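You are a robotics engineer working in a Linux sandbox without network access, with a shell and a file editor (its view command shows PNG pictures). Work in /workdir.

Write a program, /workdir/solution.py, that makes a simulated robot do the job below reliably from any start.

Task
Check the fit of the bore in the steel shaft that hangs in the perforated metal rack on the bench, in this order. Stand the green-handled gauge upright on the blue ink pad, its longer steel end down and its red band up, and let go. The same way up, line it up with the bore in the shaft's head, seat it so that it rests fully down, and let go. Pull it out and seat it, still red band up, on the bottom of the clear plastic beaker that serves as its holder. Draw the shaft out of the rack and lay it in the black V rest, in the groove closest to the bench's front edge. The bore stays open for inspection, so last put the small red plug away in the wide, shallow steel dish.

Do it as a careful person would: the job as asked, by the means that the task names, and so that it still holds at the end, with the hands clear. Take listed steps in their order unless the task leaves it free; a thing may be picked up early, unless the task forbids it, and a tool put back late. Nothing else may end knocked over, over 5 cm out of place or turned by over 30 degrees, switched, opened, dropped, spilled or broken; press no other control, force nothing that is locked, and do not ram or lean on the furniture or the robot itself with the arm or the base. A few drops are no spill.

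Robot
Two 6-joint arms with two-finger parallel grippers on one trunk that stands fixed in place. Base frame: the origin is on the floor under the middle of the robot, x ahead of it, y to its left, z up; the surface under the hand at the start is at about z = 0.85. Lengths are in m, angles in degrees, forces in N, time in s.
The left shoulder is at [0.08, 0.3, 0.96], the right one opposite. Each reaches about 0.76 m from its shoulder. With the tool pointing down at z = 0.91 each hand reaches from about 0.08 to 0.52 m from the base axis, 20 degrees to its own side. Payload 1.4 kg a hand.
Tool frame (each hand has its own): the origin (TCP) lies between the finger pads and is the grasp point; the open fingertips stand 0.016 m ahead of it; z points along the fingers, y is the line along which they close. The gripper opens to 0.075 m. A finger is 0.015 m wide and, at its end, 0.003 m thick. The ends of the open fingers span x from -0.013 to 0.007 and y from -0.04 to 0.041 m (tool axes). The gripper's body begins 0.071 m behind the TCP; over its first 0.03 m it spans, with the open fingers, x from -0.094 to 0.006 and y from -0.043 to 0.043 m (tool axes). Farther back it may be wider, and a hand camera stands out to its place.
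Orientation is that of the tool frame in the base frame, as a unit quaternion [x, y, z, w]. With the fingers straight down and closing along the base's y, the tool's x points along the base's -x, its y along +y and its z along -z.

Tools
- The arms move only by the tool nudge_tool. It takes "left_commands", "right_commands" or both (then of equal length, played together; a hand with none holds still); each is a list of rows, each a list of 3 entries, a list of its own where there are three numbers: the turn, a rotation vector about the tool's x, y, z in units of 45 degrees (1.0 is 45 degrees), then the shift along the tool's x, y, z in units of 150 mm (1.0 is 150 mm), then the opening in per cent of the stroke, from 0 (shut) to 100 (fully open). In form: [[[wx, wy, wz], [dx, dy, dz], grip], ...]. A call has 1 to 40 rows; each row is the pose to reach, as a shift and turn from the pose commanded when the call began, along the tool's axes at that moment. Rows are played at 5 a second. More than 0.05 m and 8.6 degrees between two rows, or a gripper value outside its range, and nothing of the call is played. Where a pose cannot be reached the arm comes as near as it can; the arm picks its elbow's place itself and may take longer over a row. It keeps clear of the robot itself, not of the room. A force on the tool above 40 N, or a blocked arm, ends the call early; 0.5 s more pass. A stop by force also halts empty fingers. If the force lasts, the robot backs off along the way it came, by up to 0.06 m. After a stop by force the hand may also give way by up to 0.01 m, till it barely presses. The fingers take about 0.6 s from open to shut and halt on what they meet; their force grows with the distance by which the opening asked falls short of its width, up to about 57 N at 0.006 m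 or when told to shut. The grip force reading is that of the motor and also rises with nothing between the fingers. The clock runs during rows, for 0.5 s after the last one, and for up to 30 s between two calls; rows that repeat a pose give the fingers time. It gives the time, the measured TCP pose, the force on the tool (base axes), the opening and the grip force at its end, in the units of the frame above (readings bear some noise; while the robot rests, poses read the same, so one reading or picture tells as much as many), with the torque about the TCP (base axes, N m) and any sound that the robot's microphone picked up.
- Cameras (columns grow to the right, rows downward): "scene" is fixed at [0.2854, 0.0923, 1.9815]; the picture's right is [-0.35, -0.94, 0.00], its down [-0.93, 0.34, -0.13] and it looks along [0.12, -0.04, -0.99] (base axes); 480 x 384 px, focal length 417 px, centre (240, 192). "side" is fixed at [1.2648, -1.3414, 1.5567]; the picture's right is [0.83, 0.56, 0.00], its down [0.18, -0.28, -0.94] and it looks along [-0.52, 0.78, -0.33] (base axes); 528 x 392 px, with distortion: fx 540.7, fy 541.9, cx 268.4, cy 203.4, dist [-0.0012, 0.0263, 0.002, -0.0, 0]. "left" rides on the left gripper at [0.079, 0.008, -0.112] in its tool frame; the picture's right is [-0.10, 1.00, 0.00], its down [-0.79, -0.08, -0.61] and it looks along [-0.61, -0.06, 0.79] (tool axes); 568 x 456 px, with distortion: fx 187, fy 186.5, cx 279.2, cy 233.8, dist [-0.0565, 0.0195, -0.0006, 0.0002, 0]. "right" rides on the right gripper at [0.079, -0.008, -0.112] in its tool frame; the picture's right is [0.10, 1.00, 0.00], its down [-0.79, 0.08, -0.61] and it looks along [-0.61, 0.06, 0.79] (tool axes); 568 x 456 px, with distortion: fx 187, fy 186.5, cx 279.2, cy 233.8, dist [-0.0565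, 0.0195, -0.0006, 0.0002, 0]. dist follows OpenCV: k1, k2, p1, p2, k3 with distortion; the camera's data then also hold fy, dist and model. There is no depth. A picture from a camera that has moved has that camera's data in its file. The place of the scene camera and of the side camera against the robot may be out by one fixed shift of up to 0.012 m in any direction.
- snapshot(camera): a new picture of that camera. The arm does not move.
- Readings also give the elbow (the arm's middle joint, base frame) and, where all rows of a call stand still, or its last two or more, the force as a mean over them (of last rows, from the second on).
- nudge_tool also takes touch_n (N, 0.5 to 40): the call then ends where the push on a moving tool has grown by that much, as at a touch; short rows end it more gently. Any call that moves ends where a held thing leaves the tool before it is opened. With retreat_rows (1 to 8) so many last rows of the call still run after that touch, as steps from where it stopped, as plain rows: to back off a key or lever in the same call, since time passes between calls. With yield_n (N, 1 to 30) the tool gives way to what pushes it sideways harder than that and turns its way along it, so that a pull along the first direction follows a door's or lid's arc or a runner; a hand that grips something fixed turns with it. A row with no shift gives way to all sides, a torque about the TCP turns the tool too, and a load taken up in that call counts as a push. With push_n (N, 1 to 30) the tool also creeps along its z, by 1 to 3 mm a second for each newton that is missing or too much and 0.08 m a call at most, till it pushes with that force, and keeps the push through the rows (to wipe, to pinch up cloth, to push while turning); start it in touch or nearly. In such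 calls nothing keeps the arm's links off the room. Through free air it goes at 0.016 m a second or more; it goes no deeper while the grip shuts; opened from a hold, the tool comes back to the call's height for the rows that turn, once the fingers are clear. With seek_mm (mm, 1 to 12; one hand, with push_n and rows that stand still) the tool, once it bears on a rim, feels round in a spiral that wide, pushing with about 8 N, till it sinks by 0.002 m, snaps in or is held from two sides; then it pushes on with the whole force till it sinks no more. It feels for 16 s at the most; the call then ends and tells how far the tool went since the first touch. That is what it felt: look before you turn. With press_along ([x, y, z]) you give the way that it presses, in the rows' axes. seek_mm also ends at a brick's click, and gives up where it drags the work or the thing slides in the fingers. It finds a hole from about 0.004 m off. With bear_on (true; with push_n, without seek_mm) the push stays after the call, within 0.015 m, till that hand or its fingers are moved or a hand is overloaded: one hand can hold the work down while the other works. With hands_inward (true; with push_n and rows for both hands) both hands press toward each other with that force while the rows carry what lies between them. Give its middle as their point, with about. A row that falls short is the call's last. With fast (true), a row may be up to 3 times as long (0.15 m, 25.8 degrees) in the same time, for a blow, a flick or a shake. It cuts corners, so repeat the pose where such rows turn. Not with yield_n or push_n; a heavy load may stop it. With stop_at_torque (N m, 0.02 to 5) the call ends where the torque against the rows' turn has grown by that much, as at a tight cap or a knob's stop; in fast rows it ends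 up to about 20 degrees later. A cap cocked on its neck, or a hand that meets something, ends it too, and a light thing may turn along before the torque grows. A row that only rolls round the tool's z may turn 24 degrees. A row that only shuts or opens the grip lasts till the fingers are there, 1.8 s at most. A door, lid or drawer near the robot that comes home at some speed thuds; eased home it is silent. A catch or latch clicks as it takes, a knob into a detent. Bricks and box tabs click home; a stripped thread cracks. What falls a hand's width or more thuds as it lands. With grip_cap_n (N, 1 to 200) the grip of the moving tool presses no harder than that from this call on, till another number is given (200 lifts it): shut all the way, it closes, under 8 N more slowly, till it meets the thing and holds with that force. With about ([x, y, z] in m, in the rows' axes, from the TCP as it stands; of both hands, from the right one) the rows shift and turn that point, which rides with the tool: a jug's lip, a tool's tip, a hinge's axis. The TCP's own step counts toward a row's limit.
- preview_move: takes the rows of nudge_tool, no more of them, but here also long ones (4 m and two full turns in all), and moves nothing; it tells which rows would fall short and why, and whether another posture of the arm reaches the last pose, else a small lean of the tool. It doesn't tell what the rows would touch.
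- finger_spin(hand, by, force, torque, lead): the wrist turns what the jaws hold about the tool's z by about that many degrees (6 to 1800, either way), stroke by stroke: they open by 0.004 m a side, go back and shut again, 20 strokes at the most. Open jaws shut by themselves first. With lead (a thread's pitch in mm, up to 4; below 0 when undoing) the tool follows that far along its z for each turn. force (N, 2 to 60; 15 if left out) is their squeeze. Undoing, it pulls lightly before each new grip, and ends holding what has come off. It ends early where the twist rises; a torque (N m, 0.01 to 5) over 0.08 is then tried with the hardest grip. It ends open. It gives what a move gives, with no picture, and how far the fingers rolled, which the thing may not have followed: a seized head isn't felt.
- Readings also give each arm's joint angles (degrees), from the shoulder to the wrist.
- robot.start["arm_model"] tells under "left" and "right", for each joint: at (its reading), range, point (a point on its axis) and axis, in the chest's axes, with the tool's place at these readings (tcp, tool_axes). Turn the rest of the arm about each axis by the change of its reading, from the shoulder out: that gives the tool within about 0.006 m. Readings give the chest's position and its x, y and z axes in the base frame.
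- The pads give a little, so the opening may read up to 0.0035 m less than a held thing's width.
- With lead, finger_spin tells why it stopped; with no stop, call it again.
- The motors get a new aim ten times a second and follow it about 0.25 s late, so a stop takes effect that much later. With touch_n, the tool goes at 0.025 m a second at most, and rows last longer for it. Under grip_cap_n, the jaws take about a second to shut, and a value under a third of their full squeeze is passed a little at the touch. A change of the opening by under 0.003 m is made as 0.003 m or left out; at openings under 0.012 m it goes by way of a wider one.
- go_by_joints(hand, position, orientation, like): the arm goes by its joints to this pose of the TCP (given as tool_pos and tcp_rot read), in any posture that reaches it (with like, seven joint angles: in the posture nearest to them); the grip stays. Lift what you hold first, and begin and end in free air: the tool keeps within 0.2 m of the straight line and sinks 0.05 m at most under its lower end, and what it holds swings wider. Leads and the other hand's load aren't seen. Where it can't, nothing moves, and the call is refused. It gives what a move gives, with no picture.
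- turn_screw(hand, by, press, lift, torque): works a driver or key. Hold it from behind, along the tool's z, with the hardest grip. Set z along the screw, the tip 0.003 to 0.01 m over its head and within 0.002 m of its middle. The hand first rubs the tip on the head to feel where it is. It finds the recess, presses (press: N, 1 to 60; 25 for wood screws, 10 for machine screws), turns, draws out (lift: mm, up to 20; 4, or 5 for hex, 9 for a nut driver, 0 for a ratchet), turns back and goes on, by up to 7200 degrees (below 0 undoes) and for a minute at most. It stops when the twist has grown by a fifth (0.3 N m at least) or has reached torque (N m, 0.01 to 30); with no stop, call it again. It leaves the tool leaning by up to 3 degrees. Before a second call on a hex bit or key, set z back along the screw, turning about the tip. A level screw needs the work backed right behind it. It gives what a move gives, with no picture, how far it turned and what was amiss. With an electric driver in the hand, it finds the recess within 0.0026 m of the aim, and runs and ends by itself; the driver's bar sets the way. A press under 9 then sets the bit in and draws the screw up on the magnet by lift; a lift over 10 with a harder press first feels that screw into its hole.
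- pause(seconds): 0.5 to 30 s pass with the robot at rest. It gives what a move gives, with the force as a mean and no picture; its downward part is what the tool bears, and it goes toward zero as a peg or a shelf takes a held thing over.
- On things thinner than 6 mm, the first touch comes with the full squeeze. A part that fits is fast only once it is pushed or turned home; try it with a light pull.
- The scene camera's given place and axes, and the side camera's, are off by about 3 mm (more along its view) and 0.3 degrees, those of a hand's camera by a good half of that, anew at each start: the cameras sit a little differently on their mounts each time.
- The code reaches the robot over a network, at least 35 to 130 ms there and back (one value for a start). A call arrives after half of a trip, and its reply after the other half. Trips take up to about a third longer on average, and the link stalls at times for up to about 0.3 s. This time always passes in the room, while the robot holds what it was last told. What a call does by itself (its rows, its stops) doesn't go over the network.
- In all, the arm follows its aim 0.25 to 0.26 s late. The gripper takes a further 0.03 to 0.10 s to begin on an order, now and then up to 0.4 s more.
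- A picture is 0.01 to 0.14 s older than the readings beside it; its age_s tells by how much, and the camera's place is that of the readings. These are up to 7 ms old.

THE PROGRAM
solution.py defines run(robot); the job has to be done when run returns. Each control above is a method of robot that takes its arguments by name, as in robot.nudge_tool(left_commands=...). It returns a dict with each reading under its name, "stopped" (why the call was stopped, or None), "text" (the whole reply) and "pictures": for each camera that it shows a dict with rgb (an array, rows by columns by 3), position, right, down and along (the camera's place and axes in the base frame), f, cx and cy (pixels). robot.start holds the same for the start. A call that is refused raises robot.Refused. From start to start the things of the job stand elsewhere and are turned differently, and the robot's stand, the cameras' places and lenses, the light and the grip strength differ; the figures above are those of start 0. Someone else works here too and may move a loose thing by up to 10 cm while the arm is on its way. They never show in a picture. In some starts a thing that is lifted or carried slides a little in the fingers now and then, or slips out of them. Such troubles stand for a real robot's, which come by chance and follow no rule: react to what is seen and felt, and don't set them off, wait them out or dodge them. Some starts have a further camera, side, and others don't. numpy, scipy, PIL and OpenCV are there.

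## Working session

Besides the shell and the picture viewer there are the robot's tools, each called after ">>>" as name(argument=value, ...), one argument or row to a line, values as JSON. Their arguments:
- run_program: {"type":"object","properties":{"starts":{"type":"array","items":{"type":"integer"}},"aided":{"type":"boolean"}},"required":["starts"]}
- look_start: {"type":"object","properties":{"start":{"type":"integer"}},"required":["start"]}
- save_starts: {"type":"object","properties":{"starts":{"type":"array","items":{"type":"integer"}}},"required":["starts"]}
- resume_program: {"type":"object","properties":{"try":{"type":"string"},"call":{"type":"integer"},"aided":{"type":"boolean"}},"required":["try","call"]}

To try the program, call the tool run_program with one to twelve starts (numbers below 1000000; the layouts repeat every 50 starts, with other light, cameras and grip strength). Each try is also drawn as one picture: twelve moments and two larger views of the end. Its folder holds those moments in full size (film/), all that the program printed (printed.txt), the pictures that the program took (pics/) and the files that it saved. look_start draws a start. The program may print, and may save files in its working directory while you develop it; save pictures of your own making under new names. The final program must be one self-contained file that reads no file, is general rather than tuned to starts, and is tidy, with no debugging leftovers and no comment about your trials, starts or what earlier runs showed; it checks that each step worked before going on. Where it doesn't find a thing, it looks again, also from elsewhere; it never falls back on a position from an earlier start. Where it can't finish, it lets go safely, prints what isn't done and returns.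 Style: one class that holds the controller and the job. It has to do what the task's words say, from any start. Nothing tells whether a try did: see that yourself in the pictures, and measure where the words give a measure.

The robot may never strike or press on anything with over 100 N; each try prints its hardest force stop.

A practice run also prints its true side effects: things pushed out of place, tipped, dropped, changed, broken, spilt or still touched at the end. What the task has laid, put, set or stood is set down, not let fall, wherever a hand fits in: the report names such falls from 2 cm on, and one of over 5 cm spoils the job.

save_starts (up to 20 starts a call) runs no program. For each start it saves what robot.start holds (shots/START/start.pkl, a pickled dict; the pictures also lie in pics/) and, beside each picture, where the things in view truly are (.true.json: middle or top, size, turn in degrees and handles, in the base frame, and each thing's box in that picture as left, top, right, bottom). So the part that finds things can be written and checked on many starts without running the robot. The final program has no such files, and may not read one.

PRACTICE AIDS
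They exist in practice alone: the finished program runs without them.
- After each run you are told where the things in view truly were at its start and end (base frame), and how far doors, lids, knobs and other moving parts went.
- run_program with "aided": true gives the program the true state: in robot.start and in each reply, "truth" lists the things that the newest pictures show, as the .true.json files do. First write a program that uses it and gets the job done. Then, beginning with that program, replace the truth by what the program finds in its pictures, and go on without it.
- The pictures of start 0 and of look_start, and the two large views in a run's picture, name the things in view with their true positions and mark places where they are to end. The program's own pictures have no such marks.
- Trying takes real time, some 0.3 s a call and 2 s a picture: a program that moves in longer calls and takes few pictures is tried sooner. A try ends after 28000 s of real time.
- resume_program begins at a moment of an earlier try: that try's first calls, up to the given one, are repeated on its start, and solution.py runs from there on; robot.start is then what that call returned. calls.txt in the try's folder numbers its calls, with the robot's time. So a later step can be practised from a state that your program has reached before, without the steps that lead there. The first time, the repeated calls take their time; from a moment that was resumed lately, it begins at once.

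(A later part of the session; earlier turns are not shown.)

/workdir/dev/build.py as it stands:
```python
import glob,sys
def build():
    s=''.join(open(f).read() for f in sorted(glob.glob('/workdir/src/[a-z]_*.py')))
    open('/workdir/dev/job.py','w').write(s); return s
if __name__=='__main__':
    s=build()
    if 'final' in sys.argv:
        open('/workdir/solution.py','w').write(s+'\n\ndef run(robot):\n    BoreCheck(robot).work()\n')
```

```bash
cd /workdir; cat src/e_survey.py src/f_plan.py
```

```text
    def wake(self):
        """Raises both hands and swings them aside."""
        self.move({hand: self.pace(hand, self.joints_for(
            hand, lift(np.linspace(0.01, 0.08, 8)) @ self.tool(hand)), 0.1) for hand in HANDS})
        for waypoint in ([0.36, 0.3, 1.1, 0], [0.28, 0.56, 1.15, 50 * DEG]):
            self.move({hand: self.pace(hand, [self.joints_for(hand, aim(
                np.multiply(waypoint[:3], [1, side, 1]), waypoint[3] * side, 45 * DEG))], 0.16)
                for hand, side in HANDS.items()})

    def fix_frame(self):
        """Finds the rack and calibrates the fixed camera on it."""
        view = self.look("scene")
        holes, _ = find_rack(view)
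        pose, quality = sight_rack(view, holes, place(view.pose), SCENE_SPREAD)
        if quality < 0.2:
            raise Setback("the rack isn't seen")
        self.holes, self.scene_fix = holes, pose @ inverse(view.pose)
        self.edge, self.first_picture = holes[0, 0] - BENCH_FRONT, view.rgb

    def tour(self, hand):
        """Shows a hand's camera the bench and the rack from several sides, new ones each time."""
        side, arm = HANDS[hand], self.arms[hand]
        foot = place(arm.foot)
        bearing = np.arctan2(*(self.holes[:6].mean(0) + [0.08, 0, 0] - foot)[1::-1])
        scatter = np.array([0, 0, 10, 12, 0, 0]) * bool(arm.sightings)
        views, arm.opening = [], STROKE
        for stop in CALIBRATION_STOPS:
            reach, height, swing, yaw, pitch, roll = stop + scatter * self.random.uniform(-1, 1, 6)
            swing = bearing + side * swing * DEG
            point = [foot[0] + reach * np.cos(swing), foot[1] + reach * np.sin(swing), height]
            pose = aim(point, swing + side * yaw * DEG, pitch * DEG, side * roll * DEG)
            joints = self.joints_for(hand, pose)
            if slack(joints) > 0 and self.clearance(hand, joints, STROKE, self.obstacles(),
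                                                    other="laden") > 0.02:
                self.travel(hand, pose)
                self.move({hand: [arm.aim]})
                views.append(self.look(hand))
                self.sight(views[-1])
        self.park(hand)
        return views

    # Finding things.

    def model_of(self, name):
        """A thing's model, without what the rack and the other things hide of it."""
        low, high = self.holes.min(0) - RACK_MARGIN, self.holes.max(0) + RACK_MARGIN
        screens = [box((*low[:2], 0), (*high[:2], RACK_SHELF))]
        for other, pose in self.things.items():
            if other not in (name, "pad", "rest"):
                screens += solids_of(other, pose)

        def model(view, pose):
            underside = RACK_TOP - 0.007 if view.pose[2, 3] < RACK_TOP else RACK_SHELF
            return thing_terms(name, view, pose, screens + [box((*low[:2], underside), high)])
        return model

    def track(self, name, views, spread, pivot=None, least=0.0):
        """Corrects a thing's pose within a spread of turns and shifts, and tells how well it fits.

        A fit that is uncertain, or no better than the least asked, changes nothing and gives 0.
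        """
        pose = self.things[name]
        pivot = middle_of(name, pose) if pivot is None else pivot
        pose, quality = fit(self.model_of(name), views, pose, pivot,
                            np.multiply(spread, SPREAD_UNITS))
        if quality <= max(CERTAINTY[name], least):
            return 0.0
        self.things[name] = pose
        return quality

    def target(self, kind):
        return site_at(kind, self.things[SEATS[kind].bearer] @ SEATS[kind].pose)

    def seats_for(self, name):
        return [kind for thing, kind, _ in STEPS
                if thing == name and SEATS[kind].bearer in self.things]

    def seat_of(self, name):
        """The kind of place where a thing rests, as its pose tells."""
        pose = self.things[name]
        for kind in self.seats_for(name):
            seat = self.target(kind).path[0]
            offset = place(pose) - place(seat)
            tilt = np.arccos(np.clip(axis_of(pose) @ axis_of(seat), -1, 1)) / DEG
            if np.less([length(offset[:2]), abs(offset[2]), tilt], SEATS[kind].room).all():
                return kind
        return "rack" if name == "shaft" and pose[2, 2] > 0.9 else "bench"

    def guesses(self, name, views):
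        """Lists of poses that a thing may have, each with a spread and whether it is likely."""
        if name in self.things:
            yield [self.things[name]], resting_spread(name, self.things[name]), True
        if name == "shaft":
            poses, model = shift(self.holes - [0, 0, SHAPES[name][5][0]]), self.model_of(name)
            merits = [agreement(terms_of(model, views, pose), pose[None], 1, 4.0)[0]
                      for pose in poses]
            yield poses[np.argsort(merits)[-2:]], (0, 0, 0, 1, 1, 0), True
            if self.seats.get(name, "rack") == "rack":
                return
        else:
            posture = POSTURES["gauge"][0] if name == "gauge" else np.eye(4)
            turning = 10 * (name in ("gauge", "pad"))
            yield scour(name, views, posture, BENCH), (0, 0, turning, 4, 4, 0), True
        for kind in self.seats_for(name):
            seat = self.target(kind).path[:1]
            yield seat, (4, 4, 0, 5, 5, 2), True
            if kind == "beaker":
                yield seat @ turn("z", np.arange(8) * 45 * DEG) @ LEANING, (5, 5, 0, 5, 5, 2), True
        fallen = [pose for level, posture in itertools.product(LEVELS, POSTURES.get(name, ()))
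                  for pose in scour(name, views, posture, level, 3)]
        if name == "shaft":
            fallen += [self.target(kind).path[0] for kind in self.seats_for(name)]
            yield [self.home_in(views, fallen)], (2, 2, 2, 2, 2, 2), False
        else:
            yield fallen, (7, 7, 8, 6, 6, 7), False

    def home_in(self, views, poses):
        """The fallen shaft's pose, drawn from guesses onto what is new, then onto its outline."""
        outline, spots = self.model_of("shaft"), np.array(SHAFT_SPOTS["new"])[:, :3]

        def model(view, pose):
            terms = outline(view, pose)
            if view.camera == "scene":
                terms.append(term_of(view, pose, "new", spots, None, weight, []))
            return terms

        spread = np.multiply((8, 8, 0, 7, 7, 14), SPREAD_UNITS)
        for seed, (count, weight) in enumerate(HOMING_ROUNDS):
            found = [fit(model, views, pose, pose @ lift(0.09), spread, seed=seed)
                     for pose in poses]
            poses = [pose for pose, _ in sorted(found, key=lambda pair: -pair[1])[:count]]
        return poses[0]

    def locate(self, name, views):
        """Searches the pictures for a thing: its likeliest pose, and whether that is sure.

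        For a thing that has been lost or missed, every guess is tried.
        """
        model, best, found, sure = self.model_of(name), 0.0, None, False
        for view in views:
            view.fields.clear()
        for poses, spread, likely in self.guesses(name, views):
            for guess in poses:
                pose, quality = fit(model, views, guess, middle_of(name, guess),
                                    np.multiply(spread, SPREAD_UNITS))
                if quality > best + 0.02:
                    best, found, sure = quality, pose, likely and quality > 1.3 * CERTAINTY[name]
            if sure and self.seats.get(name) != "unknown":
                break
        return found, sure

    def survey(self):
        """Looks the bench over and finds the things; a step whose work is undone is open again."""
        if self.holes is None:
            self.fix_frame()
        views, doubts = [self.look("scene")], {}
        for hand, arm in self.arms.items():
            if not arm.load:
                views += self.tour(hand)
        loose = [name for name in CERTAINTY if not self.holder(name)]
        for name in loose:
            pose, sure = self.locate(name, views)
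            if sure:
                self.things[name] = pose
            else:
                poses = [guess for guess in (self.things.get(name), pose) if guess is not None]
                doubts[name] = poses[::-1] if self.seats.get(name) == "unknown" else poses
        self.unseen = {name for name in doubts if not self.find_among(name, doubts[name])}
        for name in set(loose) - self.unseen:
            if self.seat_of(name) != self.seats.get(name):
                self.done.discard(self.seats.get(name))
                self.seats[name] = self.seat_of(name)

    def find_among(self, name, poses):
        """Whether a closer look finds a thing at one of some poses; else the first one stands."""
        for pose in poses:
            self.things[name] = pose
            if self.look_closer(name, resting_spread(name, pose)):
                return True
            self.things[name] = poses[0]
        return False

    def anchor(self, view, name):
        """Corrects a view's pose so that it shows a thing just where that is known to be."""
        pose = self.things[name]
        if not self.track(name, [view], (0.1, 0.1, 0, 4, 4, 3), least=0.27):
            return False
        view.pose = pose @ inverse(self.things[name]) @ view.pose
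        self.things[name] = pose
        return True

    def watch(self, hand, point, dips, along, floor=BENCH):
        """Pictures a point from above with an empty hand, best along a line; [] if it can't."""
        yaw, dip, far, roll, aside = combinations(
            np.arange(-150, 151, 10) * DEG, np.multiply(dips, DEG),
            (0.12, 0.15, 0.2, 0.27, 0.35, 0.45), np.arange(-180, 1, 30) * DEG,
            (-32 * DEG, -18 * DEG))
        cameras = aim(point, yaw, dip, roll) @ lift(-far) @ turn("x", aside)
        poses = cameras @ inverse(self.arms[hand].mount)
        joints = self.joints_for(hand, poses)
        ends = place(lift([[0.0], [0.06]])) + point
        rays = ends + (place(cameras) - ends) * np.linspace(0.05 / far, 1, 8)[:, None, :, None]
        hidden = (apart(rays, *self.resting_balls(OTHER[hand])).min(0) < 0.012).mean(0)
        merit = (np.abs(axis_of(aim(point, yaw, 0)) @ along) / length(along) - 2 * far - hidden
                 + 0.03 * self.setbacks * self.random.random(len(far)))
        order = np.argsort(-merit)
        order = order[slack(joints[order]) > 4 * DEG]
        solids = self.obstacles() + [box((-2, -2, 0), (2, 2, floor))]
        room = self.clearance(hand, joints[order], self.gap(hand), solids, other="laden")
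        if not (room > 0.035).any():
            return []
        self.travel(hand, poses[order[room > 0.035][0]])
        self.move({hand: [self.arms[hand].aim]})
        return [self.look(hand)]

    def look_closer(self, name, spread):
        """Whether an empty hand, the nearer one first, finds a thing where it should be."""
        point = place(middle_of(name, self.things[name]))
        for hand in sorted(HANDS, key=lambda hand: -HANDS[hand] * point[1]):
            if not self.arms[hand].load:
                if not self.arms[OTHER[hand]].load:
                    self.park(OTHER[hand])
                views = self.watch(hand, point, (35, 50, 65), point - place(self.arms[hand].foot),
                                   BENCH + 0.13)
                self.park(hand)
                if views and self.track(name, views, spread):
                    return True
        return False

    def confirm(self, name, views, spread):
        """Finds a thing where it should be; if the views don't show it, a hand looks closer."""
        if not (self.track(name, views, spread) or self.look_closer(name, spread)):
            raise Setback(f"the {name} isn't where it should be")

    # Choosing grips.

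    def stances(self, hand, name, grips, site, limit=3000):
        """The ways in which a hand can serve a site, cheapest first.

        Each is a grip's number, that grip spun about the thing's axis, and a cost.
        """
        number, spin = combinations(np.flatnonzero(np.isfinite(grips.cost)),
                                    np.arange(0, 360, GRIP_STEPS[name][1]) * DEG)
        holds = turn("z", spin) @ grips.poses[number]
        poses = np.concatenate([[site.path[0] @ holds @ lift(-BACK_OFF)],
                                site.path[:, None] @ holds])
        joints = self.joints_for(hand, poses)
        spare = slack(joints).min(0)
        swing = np.abs(np.diff(joints, axis=0)).max((0, 2))
        lever = length((place(poses[1]) - place(site.path[0] @ lift(WEIGHTS[name][1])))[:, :2])
        way = length((joints[-1] - self.arms[hand].aim)[:, 3:]) * grips.held[number]
        cost = (site.cost + (8 * DEG / np.maximum(spare - 1.5 * DEG, 0.2 * spare)) ** 2
                + (swing / (30 * DEG)) ** 2 + (poses[1, :, 2, 1] / 0.5) ** 2 + (lever / 0.048) ** 4
                + 0.3 * (joints[1, :, 4] / (60 * DEG)) ** 2 + 0.4 * (way / (90 * DEG)) ** 2)
        if site.kind == "bore":
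            cost += np.maximum(grips.lean[number] / (30 * DEG) - 1, 0)
        solids = self.obstacles(ignore=[name])
        chosen = np.flatnonzero((spare > 0) & (swing < 45 * DEG))
        tips = carry(poses[1, chosen], np.array([(-0.003, 0, 0.012), (-0.044, 0, -0.1)]))
        chosen = chosen[distance_to(solids, tips).min(1) > 0.001]
        chosen = chosen[np.argsort((cost + grips.cost[number])[chosen])[:limit]]
        joints = joints[:, chosen]
        gap = np.minimum(grips.width[number[chosen]] + site.spare, STROKE)
        room = np.minimum(
            self.clearance(hand, joints[[0, 1, -1]], gap, solids, other=False).min(0),
            self.clearance(hand, joints[1], gap, solids_of(name, site.path[0]), other=False)
            + grips.held[number[chosen]])
        tightness = 1 / np.maximum(room, 1e-4)
        cost = cost[chosen] + (0.012 * tightness) ** 2 + (0.007 * tightness) ** 4
        order = np.argsort(cost)
        order = order[room[order] > 0.0005]
        return Record(number=number[chosen][order], holds=holds[chosen][order], cost=cost[order],
                      joints=joints[:, order], gap=gap[order])

    def best_stances(self, hand, name, grips, sites):
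        """For each grip the cheapest stance at any of the sites, and the costs of these."""
        best, costs = {}, np.full(len(grips.cost), np.inf)
        for site in sites:
            found = self.stances(hand, name, grips, site)
            for number, first in zip(*np.unique(found.number, return_index=True)):
                if found.cost[first] < costs[number]:
                    costs[number] = found.cost[first]
                    best[number] = stance_of(hand, site, grips, found, first)
        return best, costs

    def present_grip(self, hand):
        """A list of grips that holds just the one which a hand has."""
        load = self.arms[hand].load
        return Record(poses=load.grip[None], width=np.array([load.width]), cost=np.zeros(1),
                      height=load.grip[2, 3:], lean=np.array([load.lean]), held=np.ones(1, bool))

    def cheapest(self, hand, sites):
        """The best stance in which a hand can bring its load to any of the sites, if any."""
        name = self.arms[hand].load.name
        return self.best_stances(hand, name, self.present_grip(hand), sites)[0].get(0)

    def least_cost(self, name, site):
        """What it costs to serve a site with the best grip of either hand."""
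        grips = grips_of(name)
        return min((grips.cost + self.best_stances(hand, name, grips, [site])[1]).min()
                   for hand in HANDS)

    def holder(self, name):
        return next((hand for hand, arm in self.arms.items()
                     if arm.load and arm.load.name == name), None)

    def sources(self, hand, name):
        """The sites that stand for the place where a thing rests now."""
        if self.seats[name] == "rack":
            return rack_sites(self.things[name], place(self.arms[hand].foot))
        site = site_at(self.seats[name], self.things[name])
        return [site] + [Record(**{**vars(site), "spare": 0.018, "cost": 3.0})] * (name == "shaft")

    def air_sites(self, name, points):
        """Places over the bench where a thing can be held upright, clear of everything."""
        poses = shift(np.add(points, [self.edge, 0, -SHAPES[name][-1][1] / 2]))
        centres = carry(poses, balls_of(name, np.eye(4))[:, :3])
        room = distance_to(self.obstacles(ignore=[name]), centres).min(1)
        return [Record(kind="air", bearer=None, spare=0.04, path=pose[None],
                       cost=(0.07 / (pose[0, 3] - self.edge)) ** 2) for pose in poses[room > 0.045]]

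    def plan(self, name, targets):
        """A cost and the stances that bring a thing to a target; four, if it changes hands.

        After setbacks, chance has a growing say in the grips, so that a failure isn't repeated.
        """
        grips, holder = grips_of(name), self.holder(name)
        grips.cost += 0.6 * self.setbacks * self.random.random(len(grips.cost))
        if holder:
            grips = Record(**{key: np.concatenate([values, vars(grips)[key]])
                              for key, values in vars(self.present_grip(holder)).items()})
            takes = {hand: ({0: None}, np.where(grips.held & (hand == holder), 0, np.inf))
                     for hand in HANDS}
        else:
            takes = {hand: self.best_stances(hand, name, grips, self.sources(hand, name))
                     for hand in HANDS}
        puts = {hand: self.best_stances(hand, name, grips, targets) for hand in HANDS}
        plans = []
        for hand in HANDS:
            total = grips.cost + takes[hand][1] + puts[hand][1]
            if np.isfinite(total.min()):
                number = total.argmin()
                plans.append((total.min(), [takes[hand][0][number], puts[hand][0][number]]))
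        for hand in HANDS if name != "plug" else ():
            costs = [grips.cost + takes[hand][1], grips.cost + puts[OTHER[hand]][1]]
            bound = min([cost for cost, _ in plans], default=np.inf) - HANDOVER_COST
            for cost, numbers, stances in self.handovers(hand, name, grips, costs, bound):
                plans.append((cost + HANDOVER_COST, [takes[hand][0][numbers[0]], *stances,
                                                     puts[OTHER[hand]][0][numbers[1]]]))
        return min(plans, key=lambda plan: plan[0], default=(np.inf, None))

    def spot_for_beaker(self, site):
        """Where, close to its own place, the beaker leaves the best way to the shaft's site."""
        before, angles = dict(self.things), np.arange(0, 360, 30) * DEG
        here = place(before["beaker"])
        if self.beaker_home is None:
            self.beaker_home = here
        spots = self.beaker_home + carry(turn("z", angles), np.array([(BEAKER_SHIFT, 0, 0)]))[:, 0]
        room = distance_to(self.obstacles(ignore=["beaker", "gauge"])[1:], spots + [0, 0, 0.01])
        spots, costs = [here, *spots[(room > 0.042) & (spots[:, 0] > self.edge + 0.05)]], []
        for spot in spots:
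            self.things.update({name: shift(spot - here) @ before[name]
                                for name in ("beaker", "gauge")})
            costs.append(self.least_cost("shaft", site) * (0.5 if spot is here else 1))
        self.things = before
        return spots[np.argmin(costs)]

    def plan_aside(self, name):
        """The same for a free spot of the bench, or for the pad that the thing came from."""
        holder, solids = self.holder(name), self.obstacles(ignore=[name])[1:]
        source = self.arms[holder].load.source if holder else None
        plans = []
        for extra, posture in (0, POSTURES[name][-1]), (3, POSTURES[name][0]):
            x, y, yaw = combinations(*FREE_SPOTS, np.arange(1 if posture[2, 2] > 0.5 else 4))
            x += self.edge
            poses = resting(x, y, yaw * 90 * DEG, posture)
            points = carry(poses, balls_of(name, np.eye(4))[:, :3])
            room = np.minimum(distance_to(solids, points), points[..., 0] - self.edge).min(1)
            cost = extra + (np.hypot(x - 0.4, y) / 0.4) ** 2 + (0.05 / np.maximum(room, 0.01)) ** 2
            sites = [site_at("bench", poses[k], cost[k]) for k in np.argsort(cost)
                     if room[k] > 0.04][:80:10]
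            plans.append(self.plan(name, sites + [source] * bool(source and source.kind == "pad")))
        return min(plans, key=lambda plan: plan[0])

    def handovers(self, giver, name, grips, costs, bound):
        """Ways to pass a thing to the other hand, given what each grip costs either hand."""
        hands = giver, OTHER[giver]
        if costs[0].min() + costs[1].min() >= bound:
            return
        for site in self.air_sites(name, HANDOVER_POINTS):
            sides = [self.stances(hand, name, Record(**{**vars(grips), "cost": cost}), site, 1000)
                     for hand, cost in zip(hands, costs)]
            first, second = combinations(*(np.arange(len(side.cost)) for side in sides))
            numbers = sides[0].number[first], sides[1].number[second]
            spacing = np.abs(grips.height[numbers[0]] - grips.height[numbers[1]])
            total = (sides[0].cost[first] + sides[1].cost[second] + costs[0][numbers[0]]
                     + costs[1][numbers[1]] + (0.04 / (spacing + 1e-3)) ** 4)
            order = np.argsort(total)[:4000]
            for pairs in np.array_split(order[total[order] < bound], 10):
                (ours, sizes), (theirs, _) = (
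                    self.balls(hand, side.joints[1, index[pairs]], side.gap[index[pairs]])
                    for hand, side, index in zip(hands, sides, (first, second)))
                room = (apart(ours, theirs, sizes) - sizes).min(-1)
                if (room > 0.012).any():
                    rated = np.where(room > 0.012, total[pairs] + (0.02 / room) ** 2, np.inf)
                    pair, bound = pairs[rated.argmin()], rated.min()
                    yield bound, [number[pair] for number in numbers], [
                        stance_of(hand, site, grips, side, index[pair])
                        for hand, side, index in zip(hands, sides, (first, second))]
                    break
```

```bash
cd /workdir; cat src/b_things.py; cat dev/dbg.py dev/drive_last.py; ls runs/053_start117 runs/053_start117/pics | head -80
```

```text
# The bench and the rack; the bench's front edge is measured from the first row of holes.
BENCH, RACK_SHELF, RACK_TOP, BENCH_FRONT = 0.85, 0.8803, 0.990, 0.34
RACK_GRID, HOLE_PITCH, RACK_MARGIN = (4, 6), (0.084, 0.0794), np.array([0.0557, 0.0596, 0.0])
HOLE_RADIUS, SLOT_HALF = 0.02175, 0.0136

# Round things, section by section: (bottom, top, radius at the bottom, radius at the top).
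SHAPES = {
    "gauge": [(0.0, 0.0015, 0.012, 0.0137), (0.0015, 0.029, 0.0137, 0.0137),
              (0.029, 0.041, 0.0055, 0.0055), (0.041, 0.114, 0.0094, 0.0094),
              (0.114, 0.1232, 0.0065, 0.0065), (0.1232, 0.137, 0.0137, 0.0137)],
    "shaft": [(0.0, 0.027, 0.0075, 0.0075), (0.028, 0.049, 0.0122, 0.0122),
              (0.047, 0.086, 0.009, 0.009), (0.084, 0.126, 0.0157, 0.0157),
              (0.1245, 0.132, 0.0197, 0.0197), (0.132, 0.137, 0.0235, 0.0235),
              (0.137, 0.177, 0.0215, 0.0215), (0.177, 0.1795, 0.0215, 0.0195)],
    "plug": [(0.0, 0.017, 0.013, 0.013), (0.017, 0.020, 0.017, 0.017),
             (0.020, 0.034, 0.006, 0.006)],
    "beaker": [(0.001, 0.084, 0.027, 0.032)],
    "dish": [(0.0, 0.040, 0.066, 0.0725)],
}

# How things can rest on a level surface, about the point under their middle, and how the gauge
# can lean in the beaker.
POSTURES = {"gauge": [lift(0.0137) @ turn("y", -90 * DEG) @ lift(-0.0685),
                      turn("y", 180 * DEG) @ lift(-0.137), np.eye(4)],
            "shaft": [lift(0.0188) @ turn("y", -83.7 * DEG) @ lift(-0.09)],
            "plug": [lift(0.0166) @ turn("y", -77 * DEG) @ lift(-0.017), np.eye(4)]}
LEANING = shift([-0.009, 0, 0.005]) @ turn("y", 20 * DEG)
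BORE_MOUTH = [(0.177, 0.014), (0.1795, 0.016)]
PAD_SIZE, PAD_TOP = (0.106, 0.067), 0.014

# The V rest, from the middle of its front groove: each row's y, and its height over the bench.
REST_ROWS, BLOCK_THICKNESS = ((0.054, 0.043), (-0.063, 0.030)), 0.022
GROOVE_PITCH, GROOVE_DEPTH = 0.06, 0.022

# How things look: which sections have which kind of edges, and spots (x, y, z, weight) that
# have a shade or, with a weight below zero, lack it.
OUTLINES = {"gauge": {"green": [3], "all": [0, 1, 2, 5]}, "shaft": {"all": range(8)},
            "plug": {"red": range(3)}, "beaker": {"faint": [0]}, "dish": {"all": [0]}}
SPOTS = {
    "gauge": {"green": [(0, 0, z, 2) for z in (0.05, 0.064, 0.078, 0.092, 0.106)],
              "red": [(0, 0, 0.1185, 4)]},
    "plug": {"red": [(x, y, 0.016, 2) for x in (-0.007, 0.007) for y in (-0.007, 0.007)]},
    "pad": {"blue": [(x, y, PAD_TOP, 2) for x in (-0.038, 0, 0.038) for y in (-0.02, 0.02)]
            + [(x, y, PAD_TOP, -2) for x, y in ((0.07, 0), (-0.07, 0), (0, 0.05), (0, -0.05))]},
    "rest": {"dark": [(x, y, z, w) for x in np.arange(-0.015, 0.14, 0.03) for y, z, w in
                      [(y, height / 2, 2) for y, height in REST_ROWS] + [(-0.004, 0.004, -1)]]},
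}
SHAFT_SPOTS = {"new": [(0, 0, z, 2) for z in np.arange(0.008, 0.18, 0.015)]
               + [(0, y, z, 2) for y in (-0.014, 0.014) for z in (0.14, 0.17)]}

# Where things may be held: the place along the axis, the width there, and a cost.
HOLDS = {"gauge": [(0.055, 0.018, 0.3), (0.07, 0.018, 0.0), (0.085, 0.018, 0.0),
                   (0.1, 0.018, 0.3), (0.1305, 0.0274, 0.6)],
         "shaft": [(0.096, 0.032, 0.4), (0.103, 0.032, 0.2), (0.11, 0.032, 0.0),
                   (0.157, 0.043, 0.5), (0.164, 0.043, 0.7)],
         "plug": [(0.0185, 0.034, 0.0), (0.029, 0.012, 1.5)]}
BACK_OFF = 0.055

# What it costs to stop so far short of a hold (more for a heavy thing, which may then swing in
# the fingers), and the steps of lean and spin between grips.
SHORT_GRIPS = {-0.004: 0.0, 0.0: 0.1, 0.004: 0.35, 0.008: 1.1, 0.011: 5.0}
GRIP_STEPS = {"gauge": (10, 7.5), "shaft": (10, 7.5), "plug": (4, 2.5)}

# The gauge's way into the bore: its foot's place toward the robot and over the mouth, its lean.
BORE_ENTRY = [(-0.004, 0.008, 7), (-0.004, 0.0, 7), (-0.0035, -0.0005, 7), (0.003, -0.001, 7),
              (0.002, -0.002, 0)]

# What things weigh in newtons, and where along their axis.
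WEIGHTS = {"gauge": (2.6, 0.06), "shaft": (9.0, 0.117), "plug": (0.0, 0.015)}

# How well a thing's model has to fit for the thing to count as seen.
CERTAINTY = {"pad": 0.35, "beaker": 0.27, "dish": 0.3, "rest": 0.3, "shaft": 0.19, "gauge": 0.3,
             "plug": 0.4}

# Where things are sought: the corners of the area, and the levels on which they may have landed.
WORK_AREA = np.array([(0.3, -0.65), (0.85, 0.55)])
LEVELS = BENCH + 0.004, BENCH + 0.022, RACK_TOP

# Rounds of the search for a fallen shaft: how many poses go on, and what changed spots count.
HOMING_ROUNDS = (4, 16), (4, 16), (3, 16), (3, 12), (2, 8), (2, 4), (2, 4), (1, 4)

# How far a thing may have moved in the fingers, in degrees and millimetres by the tool's axes.
SLID, LEANED, TURNED = (0, 0, 0, 5, 3, 4), (1, 2, 1, 5, 3, 4), (2, 12, 2, 12, 5, 10)

# Where things rest: what bears them, their pose on it, how far they may be off that (across, in
# height, in tilt), how far they rise to come clear, and how much wider the fingers open there.
SEATS = {
    "bench": Record(bearer=None, rise=0.04, spare=0.034),
    "pad": Record(bearer="pad", pose=lift(PAD_TOP), room=(0.022, 0.012, 16), rise=0.03, spare=0.04),
    "bore": Record(bearer="shaft", pose=lift(0.141), room=(0.01, 0.008, 16), rise=0.052,
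                   spare=0.04),
    "beaker": Record(bearer="beaker", pose=lift(0.004), room=(0.022, 0.012, 28), rise=0.096,
                     spare=0.04),
    "rest": Record(bearer="rest", pose=shift([0, 0.094, 0.0385]) @ turn("x", np.pi / 2),
                   room=(0.02, 0.009, 16), rise=0.045, spare=0.016),
    "dish": Record(bearer="dish", pose=lift(0.014), room=(0.06, 0.04, 181), rise=0.045,
                   spare=0.02),
}
STEPS = [("gauge", "pad", "stand the gauge on the ink pad"),
         ("gauge", "bore", "seat the gauge in the shaft's bore"),
         ("gauge", "beaker", "seat the gauge in the beaker"),
         ("shaft", "rest", "lay the shaft in the V rest's front groove"),
         ("plug", "dish", "put the plug in the dish")]
ROUNDS = 12


def middle_of(name, pose):
    """A frame square to the base in the middle of a thing."""
    return shift(place(pose @ lift(SHAPES[name][-1][1] / 2 if name in SHAPES else 0)))


def resting_spread(name, pose):
    """How far a resting thing may be off its known pose, in degrees and millimetres."""
    lying = abs(pose[2, 2]) < 0.5
    return 0, 0, 3 * (lying or name == "pad"), 4, 4, 1 * lying


def solids_of(name, pose):
    """The obstacles that stand for a thing."""
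    if name == "pad":
        tin = box((-0.056, -0.037, 0), (0.056, 0.037, PAD_TOP + 0.002))
        tin.inward = tin.inward @ inverse(pose)
        return [tin]
    if name == "rest":
        low, high = place(pose) - [0.03, 0.011, 0], place(pose) + [0.15, 0.011, 0]
        return [box(low + [-0.004, -0.09, 0], high + [0, 0.07, 0.004])] + [
            box(low + [0, y, 0], high + [0, y, height]) for y, height in REST_ROWS]
    return [tube(pose, max(radii), bottom, top, min(radii) - 0.003 if len(SHAPES[name]) == 1
                 else None) for bottom, top, *radii in SHAPES[name]]


def balls_of(name, pose):
    """Balls (x, y, z, radius) that cover a thing."""
    balls = np.array([(0, 0, z, radius + 0.002) for bottom, top, radius, _ in SHAPES[name]
                      for z in np.linspace(bottom, top, 3 + int((top - bottom) / 0.02))[1:-1]])
    return np.c_[carry(pose, balls[:, :3]), balls[:, 3]]


def grips_of(name):
    """Tool poses in a thing's frame at which the fingers meet just the section that they hold."""
    leans = np.arange(-30, 211, GRIP_STEPS[name][0]) * DEG
    index, lean, short = combinations(range(len(HOLDS[name])), leans, list(SHORT_GRIPS))
    height, width, cost = np.array(HOLDS[name])[index].T
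    poses = (lift(height) @ aim([0, 0, 0], 0, lean) @ shift([0.003, 0, 0]) @ lift(-short))
    good = np.ones(len(poses), bool)
    for bottom, top, radius, _ in SHAPES[name]:
        across, along = combinations(np.linspace(-1, 1, 7), np.linspace(bottom, top, 12))
        chord = np.sqrt(np.maximum(radius ** 2 - width ** 2 / 4, 0))
        points = np.stack(np.broadcast_arrays(np.outer(chord, across), 0, along), -1)
        x, _, z = np.moveaxis(carry(inverse(poses), points), -1, 0)
        on_finger = (z < 0.019) & (x < 0.01) & (x > np.minimum(z, 0) - 0.018)
        good &= ~(on_finger.any(1) & (radius > width / 2 + 0.0015))
    cost = cost + np.array([SHORT_GRIPS[key] for key in short]) * max(WEIGHTS[name][0] / 3, 1)
    return Record(poses=poses[good], width=width[good], cost=cost[good], height=height[good],
                  lean=lean[good], held=np.zeros(good.sum(), bool))


def site_at(kind, pose, cost=0.0):
    """A place where a thing rests, with the thing's poses on the way out."""
    seat = SEATS[kind]
    return Record(kind=kind, bearer=seat.bearer, spare=seat.spare, cost=cost,
                  path=lift(np.linspace(0, seat.rise, 3)) @ pose)


def stance_of(hand, site, grips, stances, index):
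    """One out of a list of the ways in which a hand can serve a site."""
    number = stances.number[index]
    return Record(hand=hand, site=site, hold=stances.holds[index], gap=stances.gap[index],
                  width=grips.width[number], lean=grips.lean[number])


def rack_sites(pose, shoulder):
    """Ways to draw the shaft from the rack: up, then leaning more or less toward a shoulder."""
    hole = np.r_[place(pose)[:2], RACK_TOP]
    toward = shift(hole) @ turn("z", np.arctan2(*(shoulder - hole)[1::-1]))
    rises, shares = np.array([0, 0.03, 0.06, 0.09, 0.12, 0.148]), np.array([0, 0, 0.5, 1, 1, 1])
    return [Record(kind="rack", bearer=None, spare=0.04, cost=(lean / 20) ** 2,
                   path=toward @ turn("y", shares * lean * DEG) @ lift(rises) @ inverse(toward)
                   @ pose) for lean in (0, 10, 18, 26)]
import sys,time,pickle
sys.path.insert(0,'/workdir/dev')
import job
from job import *
from cam import truth
np.set_printoptions(precision=4,suppress=True,linewidth=200)
def mm(v): return (np.asarray(v)*1e3).round(1)
def dg(v): return (np.asarray(v)/DEG).round(2)
class Dbg(BoreCheck):
    def __init__(s,robot,log=True):
        if log: sys.stdout=open('log.txt','w',buffering=1)
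        s.n=0; s.T={}; s.t0=time.time(); s.ncall=0; s.data=[]; s.verbose=True
        if 'truth' in robot.start: s.T.update(truth(robot.start['truth']))
        super().__init__(robot)
    def call(s,control,commands,**k):
        t=time.time(); s.ncall+=1
        try: o=super().call(control,commands,**k)
        except (Setback,s.robot.Refused) as e:
            if not isinstance(e,Setback): s.ncall-=1
            print('   #%d !!'%s.ncall,control,e); raise
        if o.get('truth'): s.T.update(truth(o['truth']))
        if s.verbose:
            s.data.append((s.ncall,control,{h:(solve_joints(inverse(a.foot)@a.command),s.read_joints(h),s.readings[h+'_ft_force'],s.readings[h+'_ft_torque'],a.aim,a.weight,a.load and a.load.name,place(a.centre)) for h,a in s.arms.items()}))
            if s.ncall%10==0: pickle.dump(s.data,open('data.pkl','wb'))
        if control!='snapshot' and s.verbose:
            for h in HANDS:
                if h+'_commands' in k or k.get('hand')==h:
                    a=s.arms[h]; q=s.read_joints(h)
                    print('   #%d t%.1f %s n%d'%(s.ncall,o['time'],h[0],len(k.get(h+'_commands',[]))),'at',mm(place(s.tool(h))),'miss',mm(place(links(q)[-1])-place(links(a.aim)[-1])),'dq',dg(q-a.aim).round(1),'gap %.1f w%.1f'%(1e3*s.gap(h),a.weight),s.held(h))
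        return o
    def held(s,h):
        l=s.arms[h].load; t=l and s.T.get(TN[l.name])
        return '' if not t else 'T%s/%s'%(mm(t['c']+s.bore0).astype(int),t.get('tilt'))
    def mark(s,what,args):
        d={k:v for k,v in vars(s).items() if k not in('robot','readings','data','troubles')}
        pickle.dump((d,what,args),open('s%03d_%s.pkl'%(s.ncall,what),'wb'))
    def restore(s,run,n,what):
        import glob
        d,what,args=pickle.load(open(glob.glob('/workdir/runs/%s/s%03d_%s.pkl'%(run,n,what))[0],'rb')); vars(s).update(d); return args
    def look(s,camera):
        v=super().look(camera); s.keep(v); return v
    def keep(s,v):
        v.n=s.n; d=dict(vars(v)); d['fields']={}; d['T']=dict(s.T); d['holes']=s.holes; d['things']=pickle.loads(pickle.dumps(s.things)); d['read']={k:x for k,x in s.readings.items() if k not in('pictures','truth','text')}
        d['tools']={h:s.tool(h) for h in HANDS}; d['loads']={h:s.arms[h].load for h in HANDS}
        pickle.dump(d,open('v%03d_%s.pkl'%(s.n,v.camera),'wb')); print('   #%d look'%s.ncall,s.n,v.camera); s.n+=1
    def sight(s,v):
        p0=v.pose; ok=super().sight(v); e=s.arms[v.camera].error
        d=untwist(inverse(p0)@v.pose); r=untwist(inverse(s.camera_pose(v,e))@v.pose)
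        print('   sight',ok,'change',dg(d[:3]),mm(d[3:]),'resid',dg(r[:3]),mm(r[3:]),'err',dg(e[:6]),mm(e[6:9]),dg(e[9:12]),mm(e[12:]))
        if ok:
            f='v%03d_%s.pkl'%(v.n,v.camera); x=pickle.load(open(f,'rb')); x['pose0']=x['pose']; x['pose']=v.pose; pickle.dump(x,open(f,'wb'))
        return ok
    def rel(s,name):
        t=s.T.get(TN[name]); 
        if t is None or 'bore0' not in vars(s): return ''
        p=s.things[name]; c=place(p@lift(MID.get(name,0))); e=c-t['c']-s.bore0
        if name in('pad','beaker','dish','rest'): e[2]=0
        return 'err %s tilt %.1f true %s'%(mm(e),np.arccos(np.clip(p[2,2],-1,1))/DEG,t.get('tilt'))
    def track(s,name,views,spread,pivot=None,least=0):
        p0=s.things[name]; ok=super().track(name,views,spread,pivot,least)
        if least and not ok: print('   no better %.2f'%LAST[1]); return ok
        d=untwist(inverse(p0)@s.things[name]); p=s.things[name]
        print(' track',name,[v.n for v in views],bool(ok),'q %.2f'%LAST[1],'moved',mm(place(p)-place(p0)),dg(d[:2]),s.rel(name))
        pickle.dump((name,[v.n for v in views],p0,LAST[0],dict(s.things)),open('t%03d_%s.pkl'%(views[-1].n,name),'wb')); return ok
    def locate(s,name,views):
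        if 'bore0' not in vars(s) and 'bore' in s.T: s.bore0=np.r_[(s.holes[2]-s.T['bore']['c'])[:2],0]
        t=time.time(); QS.clear(); p,ok=super().locate(name,views); old=dict(s.things)
        if p is not None: s.things[name]=p; print(' locate',name,ok,mm(place(p)).round(),s.rel(name),s.seat_of(name),'q',np.sort(QS)[::-1][:4].round(2),'n',len(QS),'%.0fs'%(time.time()-t))
        s.things=old; return p,ok
    def plan(s,name,target):
        t=time.time(); c,P=super().plan(name,target); print('PLAN',name,target[0].kind if target else '-','c%.1f'%c,' | '.join(desc(s,x) for x in P if x) if P else None,'%.1fs'%(time.time()-t)); return c,P
for m in ['bring','grasp','take','hand_over','line_up','set_down','draw_out','look_closer','recover','survey','make_room']:
    def wrap(m):
        def f(s,*a,**k):
            if m in('bring','take','hand_over','line_up','set_down','recover'): s.mark(m,a)
            print('  >',m,*[x for x in a if isinstance(x,(str,dict))]); return getattr(BoreCheck,m)(s,*a,**k)
        return f
    setattr(Dbg,m,wrap(m))
TN={'gauge':'green plug gauge','plug':'red bore plug','pad':'ink pad_top','beaker':'plastic beaker','dish':'steel parts dish','rest':'black V rest front groove_top','shaft':'steel shaft'}
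MID={'gauge':0.0685,'shaft':0.09,'plug':0.017}
QS=[]; LAST=[None,0]; _fit=job.fit
def _lfit(*a,**k):
    r=_fit(*a,**k); LAST[:]=r; QS.append(r[1]); return r
job.fit=_lfit
def desc(J,st):
    p=st.site.path[0]@st.hold; q=J.joints_for(st.hand,p); pitch=np.arcsin(-p[2,2])
    return '%s:%s g%3.0f l%4.0f p%3.0f q5%4.0f q6%4.0f'%(st.hand[0],st.site.kind,1e3*st.hold[2,3],st.lean/DEG,pitch/DEG,q[4]/DEG,q[5]/DEG)
def loadview(f): return Record(**pickle.load(open(f,'rb')))
import sys,os; sys.path.insert(0,'/workdir/dev')
from dbg import *
import traceback
def run(robot):
    job.ROUNDS=6
    J=Dbg(robot)
    try: J.work()
    except Exception: print(traceback.format_exc())
    print('END real %.0f'%(time.time()-J.t0))
runs/053_start117:
calls.txt
film
film.png
pics
printed.txt
solution.py

runs/053_start117/pics:
000_left.json
000_left.png
000_right.json
000_right.png
000_scene.json
000_scene.png
000_side.json
000_side.png
007_scene.json
007_scene.png
008_scene.json
008_scene.png
011_left.json
011_left.png
015_left.json
015_left.png
019_left.json
019_left.png
023_left.json
023_left.png
029_right.json
029_right.png
033_right.json
033_right.png
037_right.json
037_right.png
042_right.json
042_right.png
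055_right.json
055_right.png
056_scene.json
056_scene.png
065_right.json
065_right.png
066_scene.json
066_scene.png
069_right.json
069_right.png
081_left.json
081_left.png
085_left.json
085_left.png
097_left.json
097_left.png
100_right.json
100_right.png
104_right.json
104_right.png
113_scene.json
113_scene.png
116_right.json
116_right.png
120_right.json
120_right.png
125_right.json
125_right.png
127_left.json
127_left.png
130_left.json
130_left.png
133_right.json
133_right.png
137_right.json
137_right.png
179_left.json
179_left.png
180_scene.json
180_scene.png
183_left.json
183_left.png
205_left.json
```

```bash
cd /workdir/dev; python build.py; cp drive_last.py ../solution.py; cat ../runs/053_start117/printed.txt | head -20; cat ../runs/053_start116/printed.txt; cat ../runs/053_start120/printed.txt | head; cat ../runs/053_start159/printed.txt | head -5
```

```text
Setback: the gauge isn't seen in the left hand.
Setback: no grip serves to move the shaft.
Setback: no grip serves to move the shaft.
Setback: no grip serves to move the shaft.
Setback: no grip serves to move the shaft.
Setback: no grip serves to move the shaft.
Setback: no grip serves to move the shaft.
Setback: no grip serves to move the shaft.
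Setback: no grip serves to move the shaft.
Setback: no grip serves to move the shaft.
Setback: no grip serves to move the shaft.
Setback: no grip serves to move the shaft.
Not done: lay the shaft in the V rest's front groove.
Not done: put the plug in the dish.
Setback: a move ended early: stopped in row 5 (left hand): the held thing left the tool; the commanded pose is now the measured one.
Setback: the gauge doesn't go down.
Setback: a move ended early: stopped in row 5 (right hand): the arm was blocked; the commanded pose is now the measured one.
Setback: a move ended early: stopped in row 3 (right hand): the arm was blocked; the commanded pose is now the measured one.
Setback: a move ended early: stopped in row 3 (right hand): the arm was blocked; the commanded pose is now the measured one.
Setback: a move ended early: stopped in row 3 (right hand): the arm was blocked; the commanded pose is now the measured one.
Setback: a move ended early: stopped in row 3 (right hand): the arm was blocked; the commanded pose is now the measured one.
Setback: a move ended early: stopped in row 3 (right hand): the arm was blocked; the commanded pose is now the measured one.
All steps are done.
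Setback: a move ended early: stopped in row 7 (left hand): the held thing left the tool; the commanded pose is now the measured one.
Setback: a move ended early: stopped (right hand): the held thing left the tool; the commanded pose is now the measured one.
Setback: the right arm can't reach.
Setback: the right arm can't reach.
Setback: the right arm can't reach.
Setback: the right arm can't reach.
Setback: the right arm can't reach.
Setback: the right arm can't reach.
Setback: the right arm can't reach.
Setback: the right arm can't reach.
Setback: the gauge isn't where it was.
Setback: a move ended early: stopped (right hand): the held thing left the tool; the commanded pose is now the measured one.
Setback: the shaft isn't seen.
Setback: the shaft isn't seen.
Setback: the shaft isn't seen.
```

>>> run_program(
  starts=[117,120,159,116],
  aided=true,
)

```text
start 117: the program ran to its end; ended at 666 s after 289 calls; force stops 0; side effects: none; picture: runs/054_start117/film.png
truly, at the start (base frame, m): green plug gauge middle [0.497, 0.03, 0.863], turned -90.0 degrees; ink pad top [0.482, -0.375, 0.864], turned -13.0 degrees; shaft bore at A4 top [0.7, 0.082, 0.999], turned -90.0 degrees; beaker top [0.484, -0.103, 0.854], turned -59.0 degrees; steel shaft middle [0.7, 0.082, 0.948], turned -16.0 degrees; black V rest front groove top [0.66, -0.25, 0.868], turned -90.0 degrees; red bore plug middle [0.629, 0.194, 0.867], turned 6.0 degrees; steel parts dish middle [0.478, 0.395, 0.871], turned -4.0 degrees; ink pad middle [0.49, -0.34, 0.858], turned -13.0 degrees; right bench drawer middle [0.533, -0.379, 0.74], slid to 0.0 (shut 0.0, open 0.34); plastic beaker middle [0.484, -0.103, 0.893], turned -59.0 degrees; left bench drawer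 middle [0.533, 0.52, 0.74], slid to 0.0 (shut 0.0, open 0.34); route card middle [0.71, -0.6, 0.85], turned -86.0 degrees; leak tester start button middle [0.66, 0.578, 0.886], slid to -0.0 (shut 0.0, open 0.004)
truly, at the end (base frame, m): green plug gauge middle [0.485, -0.107, 0.922], turned -108.0 degrees; ink pad top [0.482, -0.375, 0.864], turned -13.0 degrees; shaft bore at A4 top [0.7, 0.082, 0.999], turned -90.0 degrees; beaker top [0.484, -0.103, 0.854], turned -59.0 degrees; steel shaft middle [0.7, 0.082, 0.948], turned -16.0 degrees; black V rest front groove top [0.66, -0.25, 0.868], turned -90.0 degrees; red bore plug middle [0.629, 0.194, 0.867], turned 6.0 degrees; steel parts dish middle [0.478, 0.395, 0.871], turned -4.0 degrees; ink pad middle [0.49, -0.34, 0.858], turned -13.0 degrees
truly, parts that move: right bench drawer slides from 0 (shut) to 340 (open) mm: 0 at the start, 0 to 0 on the way, 0 at the end; left bench drawer slides from 0 (shut) to 340 (open) mm: 0 at the start, 0 to 0 on the way, 0 at the end; leak tester start button slides from 0 (shut) to 4 (open) mm: -0 at the start, -0 to -0 on the way, -0 at the end; clamp wedge bolt slides from 0 (shut) to 72 (open) mm: 0 at the start, 0 to 0 on the way, 0 at the end; leak tester power switch turns from 0 (shut) to 90 (open) degrees: 0 at the start, 0 to 0 on the way, 0 at the end; red sealing clamp turns from 0 (shut) to 100 (open) degrees: 100 at the start, 100 to 100 on the way, 100 at the end

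start 120: the program ran to its end; ended at 463 s after 311 calls; force stops 0; side effects: none; picture: runs/054_start120/film.png
truly, at the start (base frame, m): green plug gauge middle [0.447, 0.03, 0.863], turned -90.0 degrees; ink pad top [0.422, -0.285, 0.864], turned -143.0 degrees; shaft bore at A4 top [0.65, 0.082, 0.999], turned -90.0 degrees; beaker top [0.4, -0.133, 0.854], turned -97.0 degrees; steel shaft middle [0.65, 0.082, 0.948], turned -16.0 degrees; black V rest front groove top [0.61, -0.25, 0.868], turned -90.0 degrees; red bore plug middle [0.542, 0.254, 0.867], turned -118.0 degrees; steel parts dish middle [0.397, 0.381, 0.871], turned -76.0 degrees; ink pad middle [0.444, -0.314, 0.858], turned -143.0 degrees; plastic beaker middle [0.4, -0.133, 0.893], turned -97.0 degrees; right bench drawer middle [0.483, -0.379, 0.74], slid to 0.0 (shut 0.0, open 0.34); left bench drawer middle [0.483, 0.52, 0.74], slid to 0.0 (shut 0.0, open 0.34); leak tester start button middle [0.61, 0.578, 0.886], slid to -0.0 (shut 0.0, open 0.004); leak tester power switch middle [0.607, 0.627, 0.879], turned to 0.0 degrees (shut 0.0, open 90.0); route card middle [0.66, -0.6, 0.85], turned -86.0 degrees
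truly, at the end (base frame, m): green plug gauge middle [0.4, -0.135, 0.922], turned 164.0 degrees; ink pad top [0.422, -0.285, 0.864], turned -143.0 degrees; shaft bore at A4 top [0.61, -0.297, 0.888], turned 180.0 degrees; beaker top [0.4, -0.133, 0.854], turned -97.0 degrees; steel shaft middle [0.609, -0.246, 0.888], turned -179.0 degrees; black V rest front groove top [0.61, -0.25, 0.868], turned -90.0 degrees; red bore plug middle [0.399, 0.381, 0.881], turned -100.0 degrees; steel parts dish middle [0.397, 0.381, 0.871], turned -76.0 degrees; leak tester start button middle [0.61, 0.578, 0.886], slid to -0.0 (shut 0.0, open 0.004); ink pad middle [0.444, -0.314, 0.858], turned -143.0 degrees; leak tester power switch middle [0.607, 0.627, 0.879], turned to 0.0 degrees (shut 0.0, open 90.0)
truly, parts that move: right bench drawer slides from 0 (shut) to 340 (open) mm: 0 at the start, 0 to 0 on the way, 0 at the end; left bench drawer slides from 0 (shut) to 340 (open) mm: 0 at the start, 0 to 0 on the way, 0 at the end; leak tester start button slides from 0 (shut) to 4 (open) mm: -0 at the start, -0 to -0 on the way, -0 at the end; leak tester power switch turns from 0 (shut) to 90 (open) degrees: 0 at the start, 0 to 0 on the way, 0 at the end; clamp wedge bolt slides from 0 (shut) to 72 (open) mm: 0 at the start, 0 to 0 on the way, 0 at the end; red sealing clamp turns from 0 (shut) to 100 (open) degrees: 100 at the start, 100 to 100 on the way, 100 at the end

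start 159: the program ran to its end; ended at 518 s after 330 calls; force stops 0; side effects: none; picture: runs/054_start159/film.png
truly, at the start (base frame, m): green plug gauge middle [0.447, -0.02, 0.863], turned -90.0 degrees; ink pad top [0.443, -0.251, 0.864], turned 163.0 degrees; shaft bore at A4 top [0.65, 0.032, 0.999], turned -90.0 degrees; beaker top [0.534, -0.093, 0.854], turned 13.0 degrees; steel shaft middle [0.65, 0.032, 0.948], turned -16.0 degrees; black V rest front groove top [0.61, -0.3, 0.868], turned -90.0 degrees; red bore plug middle [0.402, 0.082, 0.867], turned -136.0 degrees; steel parts dish middle [0.482, 0.347, 0.871], turned 91.0 degrees; ink pad middle [0.433, -0.286, 0.858], turned 163.0 degrees; right bench drawer middle [0.483, -0.429, 0.74], slid to 0.0 (shut 0.0, open 0.34); plastic beaker middle [0.534, -0.093, 0.893], turned 13.0 degrees; left bench drawer middle [0.483, 0.47, 0.74], slid to 0.0 (shut 0.0, open 0.34); leak tester start button middle [0.61, 0.528, 0.886], slid to -0.0 (shut 0.0, open 0.004); leak tester power switch middle [0.607, 0.577, 0.879], turned to 0.0 degrees (shut 0.0, open 90.0); route card middle [0.66, -0.65, 0.85], turned -86.0 degrees
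truly, at the end (base frame, m): green plug gauge middle [0.535, -0.092, 0.922], turned -140.0 degrees; ink pad top [0.443, -0.251, 0.864], turned 163.0 degrees; shaft bore at A4 top [0.61, -0.349, 0.888], turned -180.0 degrees; beaker top [0.534, -0.093, 0.854], turned 13.0 degrees; steel shaft middle [0.61, -0.298, 0.888], turned -180.0 degrees; black V rest front groove top [0.61, -0.3, 0.868], turned -90.0 degrees; red bore plug middle [0.479, 0.347, 0.881], turned -96.0 degrees; steel parts dish middle [0.482, 0.347, 0.871], turned 91.0 degrees; ink pad middle [0.433, -0.286, 0.858], turned 163.0 degrees
truly, parts that move: right bench drawer slides from 0 (shut) to 340 (open) mm: 0 at the start, 0 to 0 on the way, 0 at the end; left bench drawer slides from 0 (shut) to 340 (open) mm: 0 at the start, 0 to 0 on the way, 0 at the end; leak tester start button slides from 0 (shut) to 4 (open) mm: -0 at the start, -0 to -0 on the way, -0 at the end; leak tester power switch turns from 0 (shut) to 90 (open) degrees: 0 at the start, 0 to 0 on the way, 0 at the end; red sealing clamp turns from 0 (shut) to 100 (open) degrees: 100 at the start, 100 to 100 on the way, 100 at the end; clamp wedge bolt slides from 0 (shut) to 72 (open) mm: 0 at the start, 0 to 0 on the way, 0 at the end

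start 116: the program ran to its end; ended at 466 s after 261 calls; force stops 0; side effects: none; picture: runs/054_start116/film.png
truly, at the start (base frame, m): green plug gauge middle [0.447, 0.08, 0.863], turned -90.0 degrees; ink pad top [0.427, -0.293, 0.864], turned -74.0 degrees; shaft bore at A4 top [0.65, 0.132, 0.999], turned -90.0 degrees; beaker top [0.481, -0.014, 0.854], turned -92.0 degrees; steel shaft middle [0.65, 0.132, 0.948], turned -16.0 degrees; black V rest front groove top [0.61, -0.2, 0.868], turned -90.0 degrees; red bore plug middle [0.465, 0.253, 0.867], turned 34.0 degrees; steel parts dish middle [0.416, 0.403, 0.871], turned -101.0 degrees; ink pad middle [0.462, -0.283, 0.858], turned -74.0 degrees; right bench drawer middle [0.483, -0.329, 0.74], slid to 0.0 (shut 0.0, open 0.34); plastic beaker middle [0.481, -0.014, 0.893], turned -92.0 degrees; left bench drawer middle [0.483, 0.57, 0.74], slid to 0.0 (shut 0.0, open 0.34); route card middle [0.66, -0.55, 0.85], turned -86.0 degrees; leak tester start button middle [0.61, 0.628, 0.886], slid to -0.0 (shut 0.0, open 0.004)
truly, at the end (base frame, m): green plug gauge middle [0.475, 0.539, 0.864], turned -77.0 degrees; ink pad top [0.427, -0.293, 0.864], turned -74.0 degrees; shaft bore at A4 top [0.65, 0.132, 0.999], turned -90.0 degrees; beaker top [0.481, -0.014, 0.854], turned -92.0 degrees; steel shaft middle [0.65, 0.132, 0.948], turned -16.0 degrees; black V rest front groove top [0.61, -0.2, 0.868], turned -90.0 degrees; red bore plug middle [0.465, 0.253, 0.867], turned 34.0 degrees; steel parts dish middle [0.416, 0.403, 0.871], turned -101.0 degrees; ink pad middle [0.462, -0.283, 0.858], turned -74.0 degrees
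truly, parts that move: right bench drawer slides from 0 (shut) to 340 (open) mm: 0 at the start, 0 to 0 on the way, 0 at the end; left bench drawer slides from 0 (shut) to 340 (open) mm: 0 at the start, 0 to 0 on the way, 0 at the end; leak tester start button slides from 0 (shut) to 4 (open) mm: -0 at the start, -0 to -0 on the way, -0 at the end; leak tester power switch turns from 0 (shut) to 90 (open) degrees: 0 at the start, 0 to 0 on the way, 0 at the end; clamp wedge bolt slides from 0 (shut) to 72 (open) mm: 0 at the start, 0 to 0 on the way, 0 at the end; laser marker door turns from 0 (shut) to 115 (open) degrees: 0 at the start, 0 to 0 on the way, 0 at the end; red sealing clamp turns from 0 (shut) to 100 (open) degrees: 100 at the start, 100 to 100 on the way, 100 at the end; laser marker power switch turns from 0 (shut) to 90 (open) degrees: 0 at the start, 0 to 0 on the way, 0 at the end
```

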